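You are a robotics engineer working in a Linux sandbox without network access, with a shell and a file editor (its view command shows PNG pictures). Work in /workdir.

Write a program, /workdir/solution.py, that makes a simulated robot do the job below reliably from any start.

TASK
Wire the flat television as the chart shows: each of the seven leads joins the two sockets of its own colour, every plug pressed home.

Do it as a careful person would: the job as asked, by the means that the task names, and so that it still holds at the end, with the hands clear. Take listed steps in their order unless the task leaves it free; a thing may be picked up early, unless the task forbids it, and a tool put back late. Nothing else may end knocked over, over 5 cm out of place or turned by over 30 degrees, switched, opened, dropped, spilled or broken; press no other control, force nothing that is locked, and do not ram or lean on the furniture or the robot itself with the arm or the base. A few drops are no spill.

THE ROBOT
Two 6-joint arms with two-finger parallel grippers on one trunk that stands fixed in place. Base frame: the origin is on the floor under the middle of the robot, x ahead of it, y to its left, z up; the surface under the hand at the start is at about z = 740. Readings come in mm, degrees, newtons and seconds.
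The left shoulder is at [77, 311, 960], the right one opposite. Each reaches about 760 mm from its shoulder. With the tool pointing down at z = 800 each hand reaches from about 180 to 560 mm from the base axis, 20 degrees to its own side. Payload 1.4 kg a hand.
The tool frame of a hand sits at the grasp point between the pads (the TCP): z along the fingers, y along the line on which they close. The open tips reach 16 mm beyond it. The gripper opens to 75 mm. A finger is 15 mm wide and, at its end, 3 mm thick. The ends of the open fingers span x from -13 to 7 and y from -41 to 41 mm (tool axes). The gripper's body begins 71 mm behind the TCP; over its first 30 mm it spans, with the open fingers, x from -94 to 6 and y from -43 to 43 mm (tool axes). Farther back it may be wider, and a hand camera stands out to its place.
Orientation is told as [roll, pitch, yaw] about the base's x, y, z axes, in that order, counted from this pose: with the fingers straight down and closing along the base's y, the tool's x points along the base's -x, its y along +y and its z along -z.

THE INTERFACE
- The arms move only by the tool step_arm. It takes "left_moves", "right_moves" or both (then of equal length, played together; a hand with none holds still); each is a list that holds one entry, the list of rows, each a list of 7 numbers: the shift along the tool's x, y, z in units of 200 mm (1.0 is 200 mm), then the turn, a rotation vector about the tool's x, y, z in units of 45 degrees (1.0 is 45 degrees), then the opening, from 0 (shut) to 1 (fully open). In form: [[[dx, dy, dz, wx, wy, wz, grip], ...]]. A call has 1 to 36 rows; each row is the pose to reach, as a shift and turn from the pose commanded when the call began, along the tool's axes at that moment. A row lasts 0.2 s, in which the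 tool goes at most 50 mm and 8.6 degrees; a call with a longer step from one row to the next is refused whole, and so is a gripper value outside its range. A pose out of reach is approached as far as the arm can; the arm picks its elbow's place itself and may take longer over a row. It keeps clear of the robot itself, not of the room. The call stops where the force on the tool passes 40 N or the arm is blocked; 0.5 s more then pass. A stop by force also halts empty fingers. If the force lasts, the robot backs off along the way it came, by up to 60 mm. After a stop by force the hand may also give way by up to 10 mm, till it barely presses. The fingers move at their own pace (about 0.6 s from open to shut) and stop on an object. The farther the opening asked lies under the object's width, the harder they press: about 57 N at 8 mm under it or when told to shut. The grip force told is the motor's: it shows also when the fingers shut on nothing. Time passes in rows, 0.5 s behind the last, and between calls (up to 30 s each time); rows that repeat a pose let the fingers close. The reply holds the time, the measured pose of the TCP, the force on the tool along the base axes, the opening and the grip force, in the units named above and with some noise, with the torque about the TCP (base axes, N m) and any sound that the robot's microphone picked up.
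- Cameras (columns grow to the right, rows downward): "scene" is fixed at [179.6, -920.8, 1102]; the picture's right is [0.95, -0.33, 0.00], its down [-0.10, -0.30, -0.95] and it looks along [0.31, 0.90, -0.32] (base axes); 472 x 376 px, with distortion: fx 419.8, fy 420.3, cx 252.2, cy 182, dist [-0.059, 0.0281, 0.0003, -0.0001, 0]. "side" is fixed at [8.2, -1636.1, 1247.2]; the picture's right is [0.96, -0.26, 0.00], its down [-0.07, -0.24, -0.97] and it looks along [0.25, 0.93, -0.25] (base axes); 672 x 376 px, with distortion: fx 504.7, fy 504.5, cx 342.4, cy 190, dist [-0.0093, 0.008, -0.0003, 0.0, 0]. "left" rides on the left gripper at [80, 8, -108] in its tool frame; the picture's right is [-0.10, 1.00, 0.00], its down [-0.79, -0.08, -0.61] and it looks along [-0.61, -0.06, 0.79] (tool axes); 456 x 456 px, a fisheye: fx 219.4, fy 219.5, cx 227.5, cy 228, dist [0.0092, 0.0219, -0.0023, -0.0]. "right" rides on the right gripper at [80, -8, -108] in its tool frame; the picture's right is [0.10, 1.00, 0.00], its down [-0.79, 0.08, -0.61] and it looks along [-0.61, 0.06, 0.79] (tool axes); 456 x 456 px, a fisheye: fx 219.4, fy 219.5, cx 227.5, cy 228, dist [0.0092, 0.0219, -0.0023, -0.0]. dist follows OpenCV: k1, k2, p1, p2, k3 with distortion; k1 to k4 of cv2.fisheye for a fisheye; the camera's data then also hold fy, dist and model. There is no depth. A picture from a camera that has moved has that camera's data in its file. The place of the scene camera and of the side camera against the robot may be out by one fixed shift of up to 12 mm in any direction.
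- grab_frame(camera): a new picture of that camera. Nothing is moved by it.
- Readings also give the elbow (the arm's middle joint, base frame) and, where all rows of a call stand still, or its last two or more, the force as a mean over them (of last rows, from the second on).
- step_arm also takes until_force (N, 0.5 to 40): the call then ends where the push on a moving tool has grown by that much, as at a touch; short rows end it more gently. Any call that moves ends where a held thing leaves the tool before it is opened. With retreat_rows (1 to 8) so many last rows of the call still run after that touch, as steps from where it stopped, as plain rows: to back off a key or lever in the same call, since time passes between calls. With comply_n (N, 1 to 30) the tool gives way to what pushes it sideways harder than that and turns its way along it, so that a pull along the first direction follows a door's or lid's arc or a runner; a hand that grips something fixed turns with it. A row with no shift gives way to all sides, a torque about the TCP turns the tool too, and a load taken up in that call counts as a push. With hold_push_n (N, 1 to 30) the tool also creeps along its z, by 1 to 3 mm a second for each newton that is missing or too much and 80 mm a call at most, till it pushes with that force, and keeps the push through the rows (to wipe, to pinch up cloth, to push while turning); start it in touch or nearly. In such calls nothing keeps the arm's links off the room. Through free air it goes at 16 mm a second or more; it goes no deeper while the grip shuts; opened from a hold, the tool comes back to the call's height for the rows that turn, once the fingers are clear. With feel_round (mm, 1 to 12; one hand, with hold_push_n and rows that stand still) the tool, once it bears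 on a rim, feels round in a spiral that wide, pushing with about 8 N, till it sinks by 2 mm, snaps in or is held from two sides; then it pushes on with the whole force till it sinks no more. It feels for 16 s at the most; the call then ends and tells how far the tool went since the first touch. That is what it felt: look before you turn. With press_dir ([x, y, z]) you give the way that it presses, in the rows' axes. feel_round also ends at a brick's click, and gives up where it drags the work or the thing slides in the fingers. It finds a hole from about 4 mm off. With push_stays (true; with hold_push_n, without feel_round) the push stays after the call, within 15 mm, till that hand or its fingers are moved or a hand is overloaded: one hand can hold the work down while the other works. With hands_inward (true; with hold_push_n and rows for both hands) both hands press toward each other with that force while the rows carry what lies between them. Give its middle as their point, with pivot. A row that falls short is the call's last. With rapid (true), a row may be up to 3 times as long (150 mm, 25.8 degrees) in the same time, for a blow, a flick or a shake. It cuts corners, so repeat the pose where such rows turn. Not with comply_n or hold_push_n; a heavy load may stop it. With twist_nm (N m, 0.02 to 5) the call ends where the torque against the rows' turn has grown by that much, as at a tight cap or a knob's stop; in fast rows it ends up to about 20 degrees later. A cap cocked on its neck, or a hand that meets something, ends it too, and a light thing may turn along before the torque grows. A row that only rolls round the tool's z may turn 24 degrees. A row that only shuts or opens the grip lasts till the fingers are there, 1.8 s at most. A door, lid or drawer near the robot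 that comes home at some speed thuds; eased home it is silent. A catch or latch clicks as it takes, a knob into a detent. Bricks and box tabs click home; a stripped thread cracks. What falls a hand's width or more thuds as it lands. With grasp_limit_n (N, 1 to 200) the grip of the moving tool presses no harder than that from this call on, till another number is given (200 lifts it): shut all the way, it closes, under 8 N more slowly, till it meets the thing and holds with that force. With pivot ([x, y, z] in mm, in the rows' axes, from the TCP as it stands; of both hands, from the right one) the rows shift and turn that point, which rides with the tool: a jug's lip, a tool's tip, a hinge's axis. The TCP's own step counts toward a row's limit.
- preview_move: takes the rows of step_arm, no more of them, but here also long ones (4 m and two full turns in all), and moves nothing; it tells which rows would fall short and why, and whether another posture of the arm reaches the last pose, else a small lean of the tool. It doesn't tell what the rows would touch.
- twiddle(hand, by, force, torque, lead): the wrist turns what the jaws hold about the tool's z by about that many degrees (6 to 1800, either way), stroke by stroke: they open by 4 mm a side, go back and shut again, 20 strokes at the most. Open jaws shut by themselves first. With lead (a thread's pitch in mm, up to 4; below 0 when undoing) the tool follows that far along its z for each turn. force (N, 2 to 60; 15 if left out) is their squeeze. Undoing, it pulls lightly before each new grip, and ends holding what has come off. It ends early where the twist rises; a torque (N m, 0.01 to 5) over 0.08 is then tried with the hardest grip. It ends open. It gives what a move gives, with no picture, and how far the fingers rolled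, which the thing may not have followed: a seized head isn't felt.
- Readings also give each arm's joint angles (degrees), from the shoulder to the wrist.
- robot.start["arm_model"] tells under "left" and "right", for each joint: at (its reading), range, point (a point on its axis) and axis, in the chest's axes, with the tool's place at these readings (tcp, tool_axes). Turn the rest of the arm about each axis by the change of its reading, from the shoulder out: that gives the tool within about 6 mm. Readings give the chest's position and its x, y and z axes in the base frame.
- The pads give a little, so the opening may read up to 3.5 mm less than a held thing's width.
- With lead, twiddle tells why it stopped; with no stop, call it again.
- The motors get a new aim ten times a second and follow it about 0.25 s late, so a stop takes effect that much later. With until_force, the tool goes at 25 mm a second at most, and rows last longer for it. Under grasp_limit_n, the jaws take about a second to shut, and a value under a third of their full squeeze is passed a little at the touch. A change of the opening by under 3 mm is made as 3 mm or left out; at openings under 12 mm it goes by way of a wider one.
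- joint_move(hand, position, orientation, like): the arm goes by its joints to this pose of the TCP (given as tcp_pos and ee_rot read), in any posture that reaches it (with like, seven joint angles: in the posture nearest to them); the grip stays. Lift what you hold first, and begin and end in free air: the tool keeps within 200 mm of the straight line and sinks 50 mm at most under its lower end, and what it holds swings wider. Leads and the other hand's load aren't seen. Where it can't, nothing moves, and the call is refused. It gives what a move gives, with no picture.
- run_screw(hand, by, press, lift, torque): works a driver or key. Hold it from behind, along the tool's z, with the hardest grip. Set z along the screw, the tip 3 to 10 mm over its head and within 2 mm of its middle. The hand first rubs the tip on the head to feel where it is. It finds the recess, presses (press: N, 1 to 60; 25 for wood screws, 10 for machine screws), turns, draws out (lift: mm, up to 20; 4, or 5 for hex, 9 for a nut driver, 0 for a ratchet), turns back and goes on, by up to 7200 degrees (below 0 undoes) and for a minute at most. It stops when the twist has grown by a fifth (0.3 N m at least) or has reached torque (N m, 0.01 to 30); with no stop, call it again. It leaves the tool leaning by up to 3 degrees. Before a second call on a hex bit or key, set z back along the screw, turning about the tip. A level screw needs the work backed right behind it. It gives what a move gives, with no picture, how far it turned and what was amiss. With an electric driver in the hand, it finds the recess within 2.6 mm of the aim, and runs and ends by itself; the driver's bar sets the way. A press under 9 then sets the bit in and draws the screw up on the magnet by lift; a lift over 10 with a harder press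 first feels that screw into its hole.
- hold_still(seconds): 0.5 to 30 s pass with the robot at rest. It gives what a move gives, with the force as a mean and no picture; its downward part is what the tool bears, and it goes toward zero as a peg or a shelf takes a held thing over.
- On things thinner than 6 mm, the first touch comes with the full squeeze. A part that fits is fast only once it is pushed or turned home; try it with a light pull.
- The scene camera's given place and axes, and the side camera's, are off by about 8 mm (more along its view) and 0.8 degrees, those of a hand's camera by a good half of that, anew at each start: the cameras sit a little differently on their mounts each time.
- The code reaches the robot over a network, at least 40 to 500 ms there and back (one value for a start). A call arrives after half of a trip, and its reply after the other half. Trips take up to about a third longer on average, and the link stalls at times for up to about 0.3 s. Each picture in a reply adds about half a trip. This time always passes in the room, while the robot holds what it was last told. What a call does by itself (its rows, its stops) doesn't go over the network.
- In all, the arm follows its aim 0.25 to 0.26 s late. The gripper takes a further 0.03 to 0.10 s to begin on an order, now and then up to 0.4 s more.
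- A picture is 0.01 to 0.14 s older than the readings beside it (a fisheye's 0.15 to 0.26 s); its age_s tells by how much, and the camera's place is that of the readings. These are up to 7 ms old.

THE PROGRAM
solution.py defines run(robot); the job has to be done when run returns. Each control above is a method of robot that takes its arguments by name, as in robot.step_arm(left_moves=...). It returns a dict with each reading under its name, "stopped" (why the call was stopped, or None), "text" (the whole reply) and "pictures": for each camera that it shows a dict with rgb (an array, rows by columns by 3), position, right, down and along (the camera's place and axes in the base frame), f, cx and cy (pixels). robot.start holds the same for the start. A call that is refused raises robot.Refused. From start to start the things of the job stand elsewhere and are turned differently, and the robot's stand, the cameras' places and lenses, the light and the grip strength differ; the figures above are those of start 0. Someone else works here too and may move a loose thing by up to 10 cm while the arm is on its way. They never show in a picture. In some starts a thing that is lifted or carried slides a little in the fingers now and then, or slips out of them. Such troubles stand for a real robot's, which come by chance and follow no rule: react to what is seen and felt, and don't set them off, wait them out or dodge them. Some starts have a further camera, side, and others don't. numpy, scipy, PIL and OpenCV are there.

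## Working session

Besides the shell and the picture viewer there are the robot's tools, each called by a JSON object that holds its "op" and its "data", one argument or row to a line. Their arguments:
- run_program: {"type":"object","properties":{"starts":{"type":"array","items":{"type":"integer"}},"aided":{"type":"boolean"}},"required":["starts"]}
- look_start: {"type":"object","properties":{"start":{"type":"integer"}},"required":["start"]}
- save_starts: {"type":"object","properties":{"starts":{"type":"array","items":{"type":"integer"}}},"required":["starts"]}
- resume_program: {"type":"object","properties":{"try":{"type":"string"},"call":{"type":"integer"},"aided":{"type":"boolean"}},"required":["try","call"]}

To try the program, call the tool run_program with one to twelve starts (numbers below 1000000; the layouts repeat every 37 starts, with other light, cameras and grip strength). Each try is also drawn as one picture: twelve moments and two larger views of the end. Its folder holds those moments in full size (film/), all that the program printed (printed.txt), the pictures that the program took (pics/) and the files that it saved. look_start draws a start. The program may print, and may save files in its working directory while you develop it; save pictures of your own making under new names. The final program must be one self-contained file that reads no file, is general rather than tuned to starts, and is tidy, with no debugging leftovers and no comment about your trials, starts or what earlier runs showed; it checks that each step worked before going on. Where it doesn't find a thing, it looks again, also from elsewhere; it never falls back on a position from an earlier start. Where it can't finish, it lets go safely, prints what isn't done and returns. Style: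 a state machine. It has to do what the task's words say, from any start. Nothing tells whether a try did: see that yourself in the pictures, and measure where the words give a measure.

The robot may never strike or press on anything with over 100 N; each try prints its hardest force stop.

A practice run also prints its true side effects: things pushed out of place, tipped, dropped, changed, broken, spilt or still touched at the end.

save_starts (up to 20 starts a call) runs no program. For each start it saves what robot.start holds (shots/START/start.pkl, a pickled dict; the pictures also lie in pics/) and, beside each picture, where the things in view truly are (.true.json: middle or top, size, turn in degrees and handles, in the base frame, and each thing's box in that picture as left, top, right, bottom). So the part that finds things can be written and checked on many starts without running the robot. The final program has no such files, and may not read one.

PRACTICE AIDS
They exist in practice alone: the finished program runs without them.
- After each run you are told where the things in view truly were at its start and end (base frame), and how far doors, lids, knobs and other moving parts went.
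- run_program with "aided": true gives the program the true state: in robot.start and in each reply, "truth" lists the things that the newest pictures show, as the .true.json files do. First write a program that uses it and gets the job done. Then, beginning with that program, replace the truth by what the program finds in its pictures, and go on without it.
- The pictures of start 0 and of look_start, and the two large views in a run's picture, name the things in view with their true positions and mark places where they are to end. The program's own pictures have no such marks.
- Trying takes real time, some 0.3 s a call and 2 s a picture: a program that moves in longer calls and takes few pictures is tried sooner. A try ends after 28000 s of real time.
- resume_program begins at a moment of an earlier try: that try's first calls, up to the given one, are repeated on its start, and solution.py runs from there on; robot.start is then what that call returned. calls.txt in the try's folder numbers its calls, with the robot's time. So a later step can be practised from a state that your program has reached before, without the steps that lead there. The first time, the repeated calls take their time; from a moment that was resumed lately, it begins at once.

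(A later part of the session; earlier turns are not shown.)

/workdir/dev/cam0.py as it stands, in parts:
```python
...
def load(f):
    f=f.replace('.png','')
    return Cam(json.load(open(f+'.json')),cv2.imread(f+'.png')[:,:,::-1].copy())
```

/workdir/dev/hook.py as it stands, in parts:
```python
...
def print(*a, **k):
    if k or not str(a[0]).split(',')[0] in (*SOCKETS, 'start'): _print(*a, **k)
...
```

```bash
cd /workdir && sed -n 290,560p src/f_job.py; cat src/z_run.py; cat dev/x3.py; head -c 3500 dev/hook.py
```

```text
                goal = better
            if back or norm(wanted.target(plug) - target) < 9:
                target = wanted.target(plug)
            elif not near:
                # The gripper's body has met the cable; laid flatter, it stands back from it.
                goal = goal @ turn(Y, -3)
            goal = wanted.centred(goal, target) @ shift(deeper)
            if inverse(hand, goal)[1] < 2:
                raise Setback("the plug is out of reach")
            arms.close_in(hand, goal @ shift(0, 0, -back), arms.run_up(hand, goal, goal @ shift(0, 0, -16)))
            plug, _ = self.spot(hand, plug, plane, (6, 6, 5, 3, 3, 12 + back / 2), (12, 12, 9, 9, 9, 30))
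            miss = norm((put(inv(arms.tool(hand)), [wanted.target(plug)])[0] + deeper - wanted.point) / tolerance)
            if not back and miss < 1.2:
                break
        if miss > 3.5:
            raise Setback("the plug gives way to the fingers")
        hold = wanted if wanted.stub else Hold(inv(arms.tool(hand)) @ plug)
        arms.grip(hand, 0)
        low, high = CABLE_GAP if wanted.stub else WIDE_GAP if wanted.wide else NARROW_GAP
        if low < arms.gap(hand) < high:
            self.holds[hand] = hold
            if wanted.stub or self.measure_grasp(hand, arms.look(hand), wanted, 1.0):
                return
        self.let_go(hand, TAKE_GAP)
        raise Setback("the grip did not close well")

    def measure_grasp(self, hand, view, wanted, doubt):
        """Find how the plug sits in the fingers; returns whether it can be seated like that.

        Its distance from the camera and its tilt show poorly, so they only change as far as they are in doubt.
        """
        hold, tilt = self.holds[hand], doubt ** 2 / 3
        spread = (doubt, 0.5, 2, 0.7, tilt, 0.7) if wanted.wide else (0.5, doubt, 2, tilt, 0.7, 0.7)
        prior = shift(place(hold.plug) * [1, 0, 1]) @ turn(Y, hold.tilt) @ turn(Z, 0 if wanted.wide else 90)
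        plug, found = find_plug(view, self.colour, view.tool @ prior, spread)
        if doubt < 1 and (found < 0.3 or norm(place(plug) - place(view.tool @ prior)) > 2):
            return self.measure_grasp(hand, view, wanted, 3.0)
        if found < 0.25:
            return False
        self.holds[hand] = hold = Hold(inv(view.tool) @ plug)
        error = place(inv(wanted.plug) @ hold.plug)
        slack = 0 if doubt == 1 else 3
        return -4 - slack < error[2] < 6 + slack and norm(error[:2]) < 7 + slack and abs(hold.tilt - wanted.tilt) < 11 + 3 * slack

    def let_go(self, hand, opening):
        """Open a hand and draw it back."""
        self.holds.pop(hand, None)
        self.arms.grip(hand, opening)
        tool = self.arms.tool(hand)
        self.arms.glide(hand, tool @ shift(0, 0, -20), tool @ shift(0, 0, -45), step=15)

    def lower(self, hand, tool):
        """Let one hand's end of the lead down till it hangs from the other hand, which goes to this pose."""
        self.travel({OTHER[hand]: tool, hand: self.plan_lowering(hand, tool)})
        self.let_go(hand, TAKE_GAP)
        self.setbacks[self.colour] += 0.5

    def hand_over(self):
        """A hand pinches the cable above the plug that hangs from the other hand."""
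        self.take(self.hand, Hold.on_cable(), False)
        self.measure_stub(self.hand)
        return self.decide

    def take_hanging(self):
        """A hand takes the plug that hangs from the other hand."""
        self.take(self.hand, self.berth.hold, False)
        return self.decide

    def take_stub(self):
        """A hand takes the plug next to the helper's fingers, which draw out from between its own and let go."""
        helper = OTHER[self.hand]
        self.take(self.hand, self.berth.hold, True)
        self.arms.glide(helper, self.arms.tool(helper) @ shift(4, 0, -16), step=6)
        self.let_go(helper, 13)
        return self.decide

    # ---- seating a plug

    def track(self, hand):
        """Take a picture close to the television, and find the television in it anew."""
        view = self.arms.look(hand)
        tv, found = view.fit(TV_SHARP.outline, self.seen_tv, self.seen_tv, [10, 10, 10, 3, 3, 3], (6, 4, 3, 2, 2, 1.5))
        if found < 0.5:
            tv, found = max((tv, found), track_tv(view, self.room.tv, 5, 1.2), key=lambda fit: fit[1])
        if found < 0.42:
            moved, score = find_tv(view, self.room.tv, 80)
            x, y, *_, yaw = untwist(inv(self.room.tv) @ moved)
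            if score > 0.6 and np.hypot(x, y) + 3 * abs(yaw) > 12:
                self.room.tv = self.room.tv @ shift(x, y, 0) @ turn(Z, yaw)
                raise Setback("the television has been moved")
        if found < 0.35:
            raise Setback("the sockets cannot be made out")
        self.seen_tv = tv
        return view

    def sight(self):
        """Look at the held plug and its socket; returns the tip's place at the mouth.

        How far off the tip is, is the least certain; so also the height at which it shows over the slot's middle.
        """
        berth = self.berth
        view = self.track(berth.hand)
        if not self.measure_grasp(berth.hand, view, berth.hold, 0.05):
            raise Setback("the plug has shifted in the fingers")
        tip = put(view.tool @ self.holds[berth.hand].plug, [PLUG_TIP * Z])[0]
        # Blur makes the plug look smaller, and so farther off against the sockets, than it is.
        self.seen_tv = shift(BLUR_DEPTH * unit(tip - view.eye)) @ self.seen_tv
        tip, eye = put(inv(berth.mouth(self.seen_tv)), [tip, view.eye])
        return tip, tip[2] - tip[0] * (tip - eye)[2] / (tip - eye)[0]

    def tool_for(self, tip, *leans):
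        return self.berth.plug(self.seen_tv, np.array(tip, float), *leans) @ inv(self.holds[self.berth.hand].plug)

    def bear(self, *stages):
        """Press the tip through stages, each (place at the mouth, leans, force, rows); returns whether it has snapped."""
        mouth = self.berth.mouth(self.seen_tv)
        self.arms.push(self.berth.hand, *((self.tool_for(tip, *leans), put(mouth, [tip])[0], mouth[:3, :3] @ force, rows)
                                          for tip, leans, force, rows in stages))
        return self.arms.heard["snap"] > 0

    def land(self, aim, leans):
        """Set the leaning plug's tip down on a point of the socket's mouth; returns whether it could be steered there."""
        hand, tool = self.berth.hand, self.tool_for(aim, *leans)
        away = self.arms.run_up(hand, tool, shift(0, 0, 10) @ tool)
        for height in (9, 7, 7, 7, 7):
            self.arms.close_in(hand, self.tool_for(aim + height * Z, *leans), away)
            miss = norm((self.sight()[0] - aim - height * Z) / [3, 2.2, 3])
            if miss < 1:
                break
        if miss < 2.5:
            self.arms.close_in(hand, self.tool_for(aim, *leans), away)
        return miss < 2.5

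    def enter(self, aim, leans):
        """Slide the tongue's low corner into a corner of the slot and stand the plug up; returns whether it is in."""
        across, along = self.berth.cornering(np.sign(leans[1]))
        halfway, upright = aim * (Y if self.berth.hold.wide else X), np.multiply(along, (0.6, 0.5, 1.3))
        if self.bear((aim, leans, (1, np.sign(leans[1]), -6), 2), (halfway, leans, across, 5), (-1.5 * Z, leans, along, 5),
                     (-1.5 * Z, leans, along, 1), (-3 * Z, (), upright, 7)):
            return True
        tip, height = self.sight()
        return abs(tip[1]) < 1.6 and abs(tip[0]) < 6 and height < 0.8

    def press(self):
        """Push the entered plug, ever harder and rocking it a little; returns whether it has snapped home."""
        home, thrust = (SEAT_HEIGHT - PLUG_TIP) * Z, self.berth.thrust(self.seen_tv)[1]
        for force, rocking in PUSHES:
            if self.arms.heard["snap"] or self.bear(*((home, leans, force * thrust, 4) for leans in rocking)):
                break
        return self.bear((home, (), 4 * thrust, 3), (home, (), thrust, 1))

    def seat(self):
        """Bring the held plug to its socket and press it home."""
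        arms, berth = self.arms, self.berth
        hand, helper, sides = berth.hand, OTHER[berth.hand], berth.sides(self.room)
        self.seen_tv, arms.heard["snap"] = self.room.tv, 0
        self.travel({hand: self.tool_for(HOVER * Z, LEAN, sides[0]),
                     helper: self.plan_escort(berth, sides) if helper in self.holds else PARK[helper]})
        arms.glide(hand, self.tool_for(35 * Z, LEAN, sides[0]))
        self.sight()
        for count, (back, aside, lean) in enumerate(WIDE_LANDINGS if berth.hold.wide else NARROW_LANDINGS):
            side = sides[-(count % 3 == 2)]
            aim = np.array([-back, -aside * np.sign(side), 0.5])
            if self.land(aim, (lean, side)) and self.enter(aim, (lean, side)) and self.press():
                return self.release
            tool = arms.tool(hand)
            arms.glide(hand, tool, shift(0, 0, 12) @ tool, shift(0, 0, 24) @ tool, step=10)
        raise Setback("the plug does not go in")

    def release(self):
        """Let go of the plug that has snapped home."""
        self.room.seated.add(self.berth.key)
        self.let_go(self.hand, 26)
        self.arms.glide(self.hand, shift(0, 0, 70) @ self.arms.tool(self.hand))
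        return self.decide

    # ---- setbacks and the end

    def unplug(self):
        """Pull the lead's seated plug out again, as the way to get hold of its loose end."""
        arms, berth = self.arms, self.berth
        hand, self.seen_tv = berth.hand, self.room.tv
        arms.opening[hand] = 32
        tool = berth.seated(self.seen_tv) @ inv(berth.hold.plug)
        self.travel({hand: tool @ shift(0, 0, -55), OTHER[hand]: PARK[OTHER[hand]]})
        away = arms.run_up(hand, tool, tool @ shift(0, 0, -16))
        for back in (28, 10, 0):
            self.track(hand)
            tool = berth.seated(self.seen_tv) @ inv(berth.hold.plug) @ shift(-1, 0, 2)
            arms.close_in(hand, tool @ shift(0, 0, -back), away)
        arms.grip(hand, 0)
        tool, (low, high) = arms.tool(hand), WIDE_GAP if berth.hold.wide else NARROW_GAP
        for force in (18, 23, 28, 33, 38) if low < arms.gap(hand) < high else ():
            arms.push(hand, (tool, place(tool @ berth.hold.plug), force * Z, 5))
            if arms.heard.pop("pop", 0):
                self.room.seated.discard(berth.key)
                self.holds[hand] = Hold(berth.hold.plug)
                arms.glide(hand, shift(0, 0, 110) @ tool)
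                self.measure_grasp(hand, arms.look(hand), berth.hold, 3.0)
                return self.decide
        arms.glide(hand, tool)
        self.let_go(hand, 32)
        raise Setback("the plug does not come out")

    def lay_down(self):
        """Let go of the lead; unless one end is seated, put it down on the table on the side of the hand that holds it."""
        hand = max(self.holds, key=lambda hand: self.holds[hand].stub)
        if OTHER[hand] in self.holds:
            self.lower(OTHER[hand], self.plan_offer(hand, Hold.on_cable(), False, None)[1])
        if self.anchors():
            self.let_go(hand, 26)
            return self.decide
        y = place(self.room.tv)[1] + 290 * SIDE[hand]
        self.travel({hand: shift(560, y, 990) @ attitude(0, 40), OTHER[hand]: PARK[OTHER[hand]]})
        self.arms.glide(hand, *(shift(x, y, z) @ attitude(0, pitch)
                                for x, z, pitch in ((560, 930, 35), (440, 860, 20), (350, 800, 5), (270, 765, 0))))
        self.let_go(hand, 26)
        self.lies[self.colour] = np.array([370, y, TABLE_Z])
        return self.decide

    def recover(self):
        """Take stock of what is still held and step back; the longer a step fails, the further back it starts again."""
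        arms, failed = self.arms, self.failed
        if not self.order:
            return self.survey if self.in_a_row < 4 else self.finish
        for hand in HANDS:
            tool = arms.tool(hand)
            if hand in self.holds and arms.gap(hand) < CABLE_GAP[0]:
                del self.holds[hand]
                self.lies[self.colour] = self.room.ground(place(tool))
                self.fallen.add(self.colour)
            if failed == self.seat and arms.heard["snap"] and hand == self.berth.hand:
                return self.release
            if hand not in self.holds and arms.opening[hand] < 20:
                arms.grip(hand, 26)
            if self.room.clearance(place(tool)) < 45:
                arms.glide(hand, shift(0, 0, 25) @ tool, shift(0, 0, 70) @ tool)
            elif hand not in self.holds and failed not in (self.fetch, self.recover):
                arms.glide(hand, tool @ shift(0, 0, -45))
        if failed in (self.take_hanging, self.take_stub, self.seat, self.unplug):
            self.grudges[self.berth.name] += 0.25
        for hand, hold in self.holds.items():
            fumbled = failed == self.seat and hand == self.hand and self.in_a_row >= 2
            hold.spoilt |= not hold.stub and (fumbled or arms.gap(hand) < NARROW_GAP[0])
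        stuck = self.in_a_row >= 4 or self.setbacks[self.colour] >= MOST_SETBACKS
        return self.lay_down if stuck and self.holds else self.decide

    def inspect(self):
        """Look over the seated plugs, at the end and after the sound of one that came out."""
        self.arms.heard["pop"], doubtful = 0, set(self.room.seated)
        for side, yaw, pitch in product((1, -1), (0, -60), (10, 35)):
            hand = next((hand for hand in HANDS[::side] if hand not in self.holds), None)
            keys = [key for key in doubtful if side * SOCKETS[key[0]][key[1]][1] > -50]
            if hand and keys:
                self.arms.opening[hand], self.seen_tv = FULL_OPEN, self.room.tv
                target = np.mean([place(self.room.socket(*key)) for key in keys], 0)
                self.look_at(hand, target, 240, yaw * SIDE[hand], pitch)
                view = self.track(hand)
                doubtful -= {key for key in doubtful if is_plugged(view, key[0], self.seen_tv @ shift(*SOCKETS[key[0]][key[1]], 0))}
        self.room.seated -= doubtful
        return self.decide if self.holds or self.waiting() else self.finish

    def finish(self):
        self.travel(PARK)
        return None




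def run(robot):
    Job(robot).run()
_po = plan_order
def plan_order(room):
    p = _po(room); log(p, J[0].arms.offset); return p
def run(robot):
    CAP[0] = 340
    devrun(robot, lambda j: j.run())


# ---- development hooks
import pickle, time, traceback
np.set_printoptions(precision=1, suppress=True, linewidth=200)
LOGF = open('log.txt', 'w'); LOOKS = []; J = [None]; NCALL = [0]; CAP = [99999]; WALL = Counter()
def log(*a):
    t = J[0].arms.reading['time_s'] if J[0] else 0
    print(f'{t:6.1f} #{NCALL[0]}', *a, file=LOGF, flush=True)
class Proxy:
    def __init__(s, r): s.r = r; s.start = r.start; s.Refused = r.Refused; s.truth = r.start.get('truth')
    def __getattr__(s, n):
        def f(**k):
            if NCALL[0] >= CAP[0]: raise KeyError('cap')
            t0 = time.time(); rep = getattr(s.r, n)(**k); NCALL[0] += 1; WALL[n] += time.time() - t0; WALL['n' + n] += 1
            if rep.get('truth'): s.truth = rep['truth']
            odd = [l for l in rep['text'].split('\n') if l and not l.startswith(('time_s', 'left_', 'right_', 'chest', 'stops so far', 'left joints allow', 'right joints allow', 'head pan'))]
            if odd and n != 'grab_frame': log('   TEXT', n, odd)
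            return rep
        return f
_look = Arms.look
def look(s, h):
    v = _look(s, h); p = dict(s.picture); p['rgb'] = None
    v.rec = dict(n=NCALL[0], h=h, pic=p, tool=v.tool, mount=s.mount[h], gap=v.gap, bal=s.balance[h], fits=[], truth=s.robot.truth, state=STATE[0], colour=J[0].colour, tv=J[0].room.tv)
    LOOKS.append(v.rec); return v
Arms.look = look
_fp = find_plug
def find_plug(view, colour, prior, spread):
    pose, f = _fp(view, colour, prior, spread); view.rec['fits'].append(('plug', colour, prior, np.array(spread), pose, f))
    T = [np.array(t['centre']) for t in view.rec['truth'] or [] if t['name'] == colour + ' plug']
    c = put(pose, [(0, 0, 3.5)])[0]
    log('   plug', view.rec['h'][0], f'{f:.2f}', 'in tool', place(inv(view.tool) @ pose), round(Hold(inv(view.tool) @ pose).tilt), round(roll_between(turn(Y, Hold(inv(view.tool) @ pose).tilt), inv(view.tool) @ pose)), 'd', untwist(inv(prior) @ pose), 'err', min((c - t for t in T), key=norm) if T else '')
    return pose, f
_fl = find_lead
def find_lead(view, colour, *a, **k):
    p, sc = _fl(view, colour, *a, **k); view.rec['fits'].append(('lead', colour, p, sc))
    if sc > .3: log('   lead', colour, round(sc, 2), p[0], p[-1])
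    return p, sc
_ft = find_tv
def find_tv(view, *a):
    p, f = _ft(view, *a); view.rec['fits'].append(('tv', p, f)); log('   tv', round(f, 2), untwist(p)); return p, f
_op = optimise
def optimise(cost, centre, *a):
    t = time.process_time(); x, c = _op(cost, centre, *a)
    if c > .3: log('   opt', len(x), round(c, 2), x if len(x) < 7 else '', round(time.process_time() - t, 1))
    return x, c
STATE = ['']
def wrap(cls, name, after=None, state=False):
    f = getattr(cls, name)
    def g(s, *a, **k):
        if state: STATE[0] = name; log(name.upper(), s.colour, s.hand, s.berth.name if s.berth and name != 'recover' else '', {h: (round(v.stub), round(v.tilt)) for h, v in s.holds.items()})
        try: r = f(s, *a, **k)
        except Setback as e:
            if state: log('SETBACK', e)
            raise
        if after: after(s, r, *a)
        return r
    g.__name__ = name; setattr(cls, name, g)
for n in ('survey', 'fetch', 'hand_over', 'take_hanging', 'take_stub', 'seat', 'release', 'unplug', 'lay_down', 'recover', 'finish', 'inspect'):
    if hasattr(Job, n): wrap(Job, n, state=True)
def true_plug(j, near):
    T = [t for t in j.arms.robot.truth or [] if t['name'] == j.colour + ' plug']
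    return min(T, key=lambda t: norm(np.array(t['centre']) - near
```

```bash
cd /workdir && cat dev/ed.py; tail -c +3400 dev/hook.py | cut -c1-260 | head -40; cat dev/tr.py; cat dev/tq.py; grep -n "^def \|^class \|^[A-Z_, ]* = " src/b_see.py | cut -c1-170
```

```text
def sub(f,a,b):
    f='/workdir/src/'+f if '/' not in f else f
    s=open(f).read(); assert s.count(a)==1,(f,a[:60],s.count(a)); open(f,'w').write(s.replace(a,b))
def between(f,a,b,new):
    f='/workdir/src/'+f if '/' not in f else f
    s=open(f).read(); assert s.count(a)==1,(f,a[:60],s.count(a)); i=s.index(a); j=s.index(b,i) if b else len(s); open(f,'w').write(s[:i]+new+s[j:])
if t['name'] == j.colour + ' plug']
    return min(T, key=lambda t: norm(np.array(t['centre']) - near)) if T else None
def _sight(s, r):
    b = s.berth
    LOOKS[-1]['fits'].append(('tv', s.seen_tv, 1)); LOOKS[-1]['berth'] = (b.hand, b.colour, b.index, b.yaw, b.hold.tilt)
    pl = s.arms.tool(b.hand) @ s.holds[b.hand].plug
    p = inv(b.mouth(s.seen_tv)) @ pl @ inv(inv(b.mouth(s.seen_tv)) @ frame(b.seated(s.seen_tv)[:3, :3]))
    t = true_plug(s, place(pl))
    log('  tip', r[0], 'h %.1f' % r[1], 'rot', untwist(p)[3:], *(('true', b.mouth(s.seen_tv)[:3, :3].T @ (t['centre'] + 13.5 * pl[:3, 2] - place(b.mouth(s.seen_tv))), t['yaw'], t['tilt']) if t else ()))
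wrap(Job, 'sight', _sight)
wrap(Job, 'press', lambda s, r: log(' PRESS', r))
wrap(Job, 'enter', lambda s, r, aim, leans: log(' ENTER', aim, leans, r))
wrap(Arms, 'grip', lambda s, r, h, o: log('  grip', h, o, 'gap', s.gap(h), 'z', place(s.tool(h))))
wrap(Arms, 'push', lambda s, r, h, *st: log('  push', st[-1][2], 'F', np.array(s.reading[h + '_force'])))
wrap(Job, 'plan_grip', lambda s, r, h, w, p, n: log('  gripcost %.2f' % r[0], 'jostle %.2f' % Posture.at(h, r[1], TAKE_GAP).jostling(s.posture(OTHER[h]), TAKE_GAP), np.round(attitude_angles(r[1]))) if STATE[1:] != [round(r[0], 1)] and not STATE.__setitem__(sli
wrap(Job, 'plan_offer', lambda s, r, *a: log('  offer %.2f' % r[0], place(r[1]).round(), np.round(attitude_angles(r[1]))))
wrap(Job, 'plan_slack', lambda s, r, h, *a: log('  slack', h, place(r).round(), np.round(attitude_angles(r))))
def _spot(s, r, h, *a):
    LOOKS[-1]['fits'].append(('plug', s.colour, r[0], np.ones(6), r[0], 1)); t = true_plug(s, place(r[0]))
    if a[1] is not None: log('   fused tilt', round(Hold(inv(s.arms.tool(h)) @ r[0]).tilt), 'vert', round(np.degrees(np.arccos(abs(r[0][2, 2])))), t['tilt'] if t else '')
wrap(Job, 'spot', _spot)
_play = Arms.play
def play(s, rows, *a):
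    try: _play(s, rows, *a)
    finally:
        if 'other arm' in s.reading['text']:
            P = {h: Posture(h, np.array(rows[h]) if h in rows else s.aim[h][None], 20) for h in HANDS}
            log('   ARMS dist', P['left'].distance(P['right'].balls, RADII).round())
Arms.play = play
def devrun(robot, main):
    t = time.process_time(); J[0] = Job(Proxy(robot))
    try: main(J[0])
    except Exception as e: print(repr(e)[:150]); log(traceback.format_exc())
    pickle.dump(LOOKS, open('L.pkl', 'wb'))
    print('seated', len(J[0].room.seated), 'cpu', round(time.process_time() - t)); log('WALL', {k: round(v) for k, v in WALL.items()})
_print = print
def print(*a, **k):
    if k or not str(a[0]).split(',')[0] in (*SOCKETS, 'start'): _print(*a, **k)
LAYOUTS = {0: [('blu', 357, 267), ('blu', 600, 248), ('bro', 500, -335), ('bro', 706, -254), ('ora', 306, 286), ('ora', 524, 391), ('red', 470, -473), ('red', 712, -388), ('yel', 410, 295), ('yel', 666, 287)], 1: [('blu', 308, 380), ('blu', 533, 285), ('bro', 
def layout(robot):
from u import *
import lib
T=pickle.load(open('tvs.pkl','rb'))
care=float(sys.argv[1])
def tangle(self, posture, sockets, skip=0, _=None):
    if not sockets: return 0
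    return (3 * lack(posture.distance(self.plugs(sockets), 10, skip), 12) + care * np.minimum(lack(posture.distance(self.arches(sockets), 3), 28), 3))
Room.tangle=tangle
def nm(b): return f'{b.hand[0]}{b.index}{"w" if b.hold.wide else "+-"[b.yaw<0]}{"s"*b.steep}'
for k in T:
    r=Room(); r.tv=tv_guess(*T[k]); out=f'{k}:'; same=0
    for col in plan_order(r):
        cost,a,b=wirings(r,col)[0]
        d=min(x.postures(r.tv).distance(r.arches(r.seated),3).min() for x in (a,b))
        out+=f' {col[:2]} {nm(a)}{nm(b)}'+(f'({d:.0f})' if d<20 else ''); same+=a.hand==b.hand; r.seated|={a.key,b.key}
    print(out,'same',same)
from u import *
class FA:
    def __init__(s): s.t={}; s.opening={h:2 for h in HANDS}
    def tool(s,h): return s.t[h]
    def joints(s,h): return inverse(h,s.t[h])[0]
T=pickle.load(open('tvs.pkl','rb'))
c=Cell.__new__(Cell); c.arms=FA()
def nm(b): return f'{b.hand[0]}{b.index}{"w" if b.hold.wide else "+-"[b.yaw<0]}{"s"*b.steep}'
for k in map(int,sys.argv[1:]):
    c.room=Room(); c.room.tv=tv_guess(*T[k]); t0=time.process_time(); order=plan_order(c.room); print(k,np.round(T[k]),f'{time.process_time()-t0:.1f}s')
    for col in order:
        c.colour=col; cost,a,b=wirings(c.room,col)[0]; out=f'  {col[:3]} {nm(a)} {nm(b)} {cost:.2f}'
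        P=OTHER[a.hand]; c.arms.t=dict(PARK)
        for h,hold,w in [(P,Hold.on_cable(),a.hold)]+[(a.hand,a.hold,b.hold)]*(a.hand!=b.hand):
            c.holds={h:hold}
            cost,tool,plug,pose=c.plan_offer(h,w,False,None); c.arms.t={h:tool,OTHER[h]:pose@shift(0,0,-70)}
            g=[c.plan_grip(OTHER[h],w,plug@turn(Z,r),False)[0] for r in range(0,180,20)]
            out+=f' | {cost:.2f} {np.r_[place(tool),attitude_angles(tool)].astype(int)} dr{hold.draping(tool):.2f} '+''.join(str(int(min(x*5,9))) for x in g)
        print(' '.join(out.split())); c.room.seated|={a.key,b.key}
3:HUES = {"red": 2, "orange": 23, "brown": 23, "yellow": 47, "green": 135, "blue": 221}
4:HUE_WIDTH = {"red": 7, "orange": 7, "brown": 8, "yellow": 8, "green": 24, "blue": 14}
5:CUES = (*HUES, "white", "dark", "none")
6:GRAINS = 12
7:TABLE_TINT = np.array([0.93, 1.0, 0.975])
10:FINGER = np.array([(-40.6, 1.85, -23.7), (-20.6, 0.4, -1.7), (-6.6, 0.2, 14.3), (5.9, -0.1, 14.3), (5.9, 2.7, 14.3),
12:RANDOM = np.random.default_rng(0)
15:def sample(image, uv, channel=None):
27:def ramp(x, low, high):
31:def colour_cues(rgb):
43:class View:
174:def finger_outline(gap, side, root=False):
179:def along_line(corners, step):
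189:def calibrate_mount(view, nominal):
205:class Boxes:
270:SOCKETS = {"yellow": ((-89.3, -177.6), (29.0, -154.6)), "green": ((-89.1, -21.4), (-31.1, -124.5)),
274:SOCKET_TOP = 779.5
275:BOARDS = [((13, -100, -13), (127, 152, 0), "green"), ((29, 115, -13), (135, 123, 0), "yellow"),
277:HOUSINGS = [((*xy, -5.8), (18.7, 18.8, 11.6), colour) for colour, pair in SOCKETS.items() for xy in pair]
278:SLOTS = [((*xy, 0), (6.6, 12.6, 0), "dark") for pair in SOCKETS.values() for xy in pair]
279:TV_COARSE, TV_FINE = Boxes(BOARDS, 8), Boxes(HOUSINGS, 4)
280:TV_WHOLE = Boxes(BOARDS + HOUSINGS, 6)
281:TV_SHARP = Boxes(HOUSINGS + SLOTS, 3)
284:def tv_guess(x, y, yaw):
288:def find_tv(view, guess, slack):
295:def track_tv(view, prior, slack, tilt):
304:PLUG_TIP, PLUG_BACK, SEAT_HEIGHT = 17.0, 10.0, 10.0
305:PLUG_BOXES = (((0, 0, 13.5), (6.1, 12.1, 7.1)), ((0, 0, 0), (12.9, 16, 20)))
306:PLUG_RODS = ((2.85, -10, -14.4), (1.6, -14.4, -24))
307:PLUGS = {colour: Boxes([(*PLUG_BOXES[0], "none"), (*PLUG_BOXES[1], colour if colour in HUES else "none")], 1.8)
309:PLUG_SKETCH = Boxes([(*box, "dark") for box in (*PLUG_BOXES, ((0, 0, -18), (3, 3, 16)))], 3.5)
310:OPPONENT = unit(np.array([(1, 1, 1), (1, -1, 0), (1, 1, -2.0)]))
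313:def roll_between(a, b):
318:def plug_faces(eye):
329:class PlugPatch:
410:def spaced(spread, step, most=np.inf):
415:class PlugScan:
417:    INSIDE, RIM = np.array([(x, y, z) for x in (-4, 4) for y in (-5, 5) for z in (-7, -2, 2, 7)], float), 150
454:def find_plug(view, colour, prior, spread):
480:def is_plugged(view, colour, socket):
488:def fit_offsets(sightings, tv):
501:LEAD_LENGTH = {"brown": 221, "orange": 242, "blue": 243, "white": 245, "green": 243, "red": 256, "yellow": 256}
502:TRACE_STEP = 7.0
505:def level(angle):
511:def colour_at(view, colour, points):
516:def plug_likeness(view, colour, points):
529:def cable_likeness(view, colour, points, across):
543:def flat_ground(points):
547:def trace_cable(view, colour, plug, whole, ground):
571:def find_lead(view, colour, allowed, ground=flat_ground, whole=True):
594:def clutter(view, colour, points):
```

```bash
cd /workdir && python - <<'E'
import json,glob,numpy as np
P=[]
for s in range(20):
    pts={}
    for f in glob.glob(f'shots/{s}/pics/*.true.json'):
        d=json.load(open(f))
        T=d if isinstance(d,list) else d.get('things',d)
        for t in T:
            if 'plug' in t['name']: pts[(t['name'],round(t['centre'][0]),round(t['centre'][1]))]=1
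    a=np.array([k[1:] for k in pts]); 
    if len(a): 
        r=np.hypot(a[:,0]-60,np.abs(a[:,1])-300)
        print(s,len(a),a.min(0),a.max(0),r.min().round(),r.max().round())
E
```

```text
0 10 [ 306 -473] [712 391] 246.0 658.0
1 10 [ 194 -370] [595 489] 171.0 567.0
2 10 [ 195 -392] [546 521] 159.0 523.0
3 10 [ 180 -278] [636 542] 132.0 576.0
4 10 [ 297 -390] [728 424] 239.0 674.0
5 10 [ 192 -275] [560 559] 134.0 505.0
6 10 [ 201 -399] [572 468] 161.0 535.0
7 10 [ 227 -363] [641 548] 192.0 621.0
8 10 [ 275 -317] [629 533] 221.0 600.0
9 10 [ 329 -383] [712 491] 276.0 657.0
10 10 [ 281 -330] [719 440] 221.0 667.0
11 10 [ 293 -430] [688 325] 233.0 628.0
12 10 [ 281 -367] [653 427] 243.0 606.0
13 10 [ 296 -343] [678 607] 246.0 630.0
14 10 [ 266 -370] [657 525] 214.0 601.0
15 10 [ 383 -339] [766 464] 330.0 706.0
16 10 [ 190 -289] [637 618] 156.0 589.0
17 10 [ 305 -411] [658 344] 246.0 607.0
18 10 [ 193 -340] [611 547] 169.0 555.0
19 10 [ 320 -308] [668 488] 260.0 609.0
```

```bash
cd /workdir && sed -n 454,487p src/b_see.py; sed -n 547,603p src/b_see.py; cat sm.py | head -30; cat lg.sh
```

```text
def find_plug(view, colour, prior, spread):
    """A plug's pose near a prior (spread: along and about the plug's axes), and how well it fits (0 to 1)."""
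    model, spread, pose = PLUGS[colour], np.array(spread, float), prior
    scan = PlugScan(view, colour) if spread[:3].max() > 3 else None
    if scan:
        pose = scan.search(prior, spread)
    patch, guesses = PlugPatch(view, colour, pose), [pose]
    pose = pose @ turn(Z, roll_between(pose, prior))
    depths = (-8, 0, 8) if spread[:3].max() > 8 else (-4, 0, 4)
    for roll in np.arange(-90, 90, 18.0):
        for depth in depths if abs(roll) < 2.5 * spread[5] else ():
            start = shift(depth * unit(place(pose) - view.eye)) @ pose @ turn(Z, roll)
            guess, _ = view.fit(model.outline, start, prior @ turn(Z, roll), np.minimum(spread, 12), (4, 3, 2, 1.5))
            if all(norm(untwist(inv(other) @ guess) / np.repeat([1.5, 5], 3)) > 1 for other in guesses):
                guesses.append(guess)
    for keep, steps in ((4, 1), (2, 3), (1, 3), (1, 4)):
        ranked = []
        for guess in guesses:
            for _ in range(steps):
                guess, mismatch = patch.improve(guess, prior, spread)
            ranked.append((mismatch, guess))
        guesses = [guess for _, guess in sorted(ranked, key=lambda entry: entry[0])[:keep]]
    found = view.fit(model.outline, guesses[0], guesses[0], np.full(6, 0.05), (1.5,))[1]
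    return guesses[0], (found + scan.rate(guesses[0])[0]) / 2 if scan else found


def is_plugged(view, colour, socket):
    """Whether a picture shows a plug home in this socket."""
    seated = socket @ shift(SEAT_HEIGHT * Z) @ DOWN
    if not view.sees(view.project(place(seated)[None]))[0]:
        return False
    return find_plug(view, colour, seated, (1, 1, 1, 2, 2, 2))[1] > 0.4


def trace_cable(view, colour, plug, whole, ground):
    """The likeliest course of a cable that leaves this plug, whole or a stretch, and its score (0 to 1)."""
    angle = np.arange(0, 360, 4.0)
    paths, score = np.tile(plug - 5 * Z, (len(angle), 1, 1)), np.zeros(len(angle))
    steps = round((LEAD_LENGTH[colour] - 5 if whole else 90) / TRACE_STEP)
    for step in range(steps):
        bends = np.array([-16, -7, 0, 7, 16]) if step > 1 else np.zeros(1)
        angle, score = (angle[:, None] + bends).ravel(), (score[:, None] - (bends / 35) ** 2).ravel()
        paths = np.repeat(paths, len(bends), 0)
        head = ground(paths[:, -1] + TRACE_STEP * level(angle)) + 4 * Z
        paths = np.concatenate([paths, head[:, None]], 1)
        if 1 < step < steps - 2:
            score += cable_likeness(view, colour, head, level(angle + 90))
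            order = np.argsort(-score)
            _, first = np.unique(np.round(np.c_[head[:, :2] / 1.2, angle / 8])[order], axis=0, return_index=True)
            keep = order[np.sort(first)[:250]]
            paths, angle, score = paths[keep], angle[keep], score[keep]
    score = score / (steps - 4)
    if whole:
        ends = paths[:, -1, None] + 5 * Z + level(angle)[:, None] * [[-7], [0], [7]]
        score *= 0.7 + 0.3 * plug_likeness(view, colour, ends).max(1)
    return paths[np.argmax(score)], score.max()


def find_lead(view, colour, allowed, ground=flat_ground, whole=True):
    """A lying lead's course from a plug on, and its score.

    allowed(points) tells where it may lie, and ground(points) sets points down on what lies under them.
    """
    grid = np.stack(np.meshgrid(np.arange(130, 800, 3.0), np.arange(-700, 740, 3.0), 0, indexing="ij"), -1)
    grid = ground(grid[:, :, 0]) + 9 * Z
    smooth = ndimage.uniform_filter(colour_at(view, colour, grid), 3)
    spots = grid[(smooth > ndimage.uniform_filter(smooth, 13) + 0.06) & allowed(grid)]
    likeness = plug_likeness(view, colour, spots)
    best = None, 0.0
    for _ in range(5):
        if likeness.max(initial=0) < 0.3 or best[1] > 0.9:
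            break
        near = norm(spots - spots[np.argmax(likeness)])
        plug = np.average(spots[near < 16], 0, likeness[near < 16] ** 3)
        path, score = trace_cable(view, colour, plug, whole, ground)
        score *= (0.6 + 0.4 * likeness.max()) * (allowed(path).mean() if whole else 1)
        best = max(best, (path, score), key=lambda found: found[1])
        likeness = likeness * (near > 20)
    return best


def clutter(view, colour, points):
    """How much of other leads lies at each point of the table."""
    uv = view.project(points)
    cues = sample(view.cues, uv)
    others = [i for i, name in enumerate(HUES) if HUES[name] != HUES.get(colour)]
    white = cues[..., CUES.index("white")]
    white = ramp(white - np.median(white), 0.1, 0.25) * (colour != "white")
    return np.maximum(cues[..., others].max(-1) * (cues[..., CUES.index(colour)] < 0.5 + (colour == "white")), white) * view.sees(uv)


import sys,re,glob,collections
short={'FETCH':'F','HAND_OVER':'HO','TAKE_HANGING':'TH','TAKE_STUB':'TS','SEAT':'S','UNPLUG':'U','LAY_DOWN':'LAY','INSPECT':'I','FINISH':'END','SURVEY':'SV'}
why={'not well between':'pinch','no longer there':'gone','was not found':'nolead','lies out of reach':'far','not where it should':'noplug','cannot meet':'meet','plug is out of reach':'reach','gives way':'gives','did not close':'close','made out':'tv','has shifted':'shift','does not go in':'noin','come out':'noout','left the tool':'DROP','blocked':'BLOCK','force':'FORCE'}
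tot=collections.Counter()
for d in sorted(glob.glob(f'runs/{sys.argv[1]}_start*'),key=lambda s:int(s.split('start')[1])):
    out=[];col=None;st=None
    try: lines=open(d+'/log.txt').read().split('\n')
    except: continue
    for l in lines:
        w=l.split()
        if len(w)<3: continue
        if w[2] in short:
            if w[3]!=col: col=w[3]; out.append(f'[{col}]')
            st=short[w[2]]; out.append(st+w[1]); tot[st]+=1
        elif w[2]=='SETBACK':
            k=next((v for k,v in why.items() if k in l),l[20:60]); out[-1]+='!'+k; tot[st+'!'+k]+=1
        elif w[2]=='ENTER': out[-1]+='+' if w[-1]=='True' else '-'; tot['enter'+w[-1]]+=1
        elif w[2]=='PRESS': out[-1]+='P' if w[-1]=='True' else 'p'; tot['press'+w[-1]]+=1
        elif 'heard: pop' in l or 'heard: thud' in l: out[-1]+='(pop)' if 'pop' in l else '(thud)'
        elif w[2]=='WALL' and len(sys.argv)>2: out.append(l[12:])
        elif w[2]=='Traceback' and 'cap' not in ''.join(lines[-6:]): out.append('CRASH')
    print(d.split('start')[1]+':',' '.join(out))
print(dict(sorted(tot.items())))
#!/bin/bash
# lg.sh run_start from to
f=runs/${1/_/_start}/log.txt
python3 - "$f" ${2:-33} ${3:-99999} ${W:-170} <<'PY'
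import sys,re
f,a,b,w=sys.argv[1],*map(int,sys.argv[2:])
for l in open(f):
    m=re.match(r'\s*[\d.]+ #(\d+) (.*)',l)
    if not m or not a<=int(m[1])<=b: continue
    s=m[2]
    s=re.sub(r"'stops so far[^']*'(, )?",'',s)
    if re.search(r'TEXT \w+ \[\]',s): continue
    s=re.sub(r' +',' ',s).replace('[ ','[').replace(' ]',']').replace(' in tool','').replace('; the commanded pose is now the measured one','')
    print(('#'+m[1]+' '+s.strip())[:w])
PY
```

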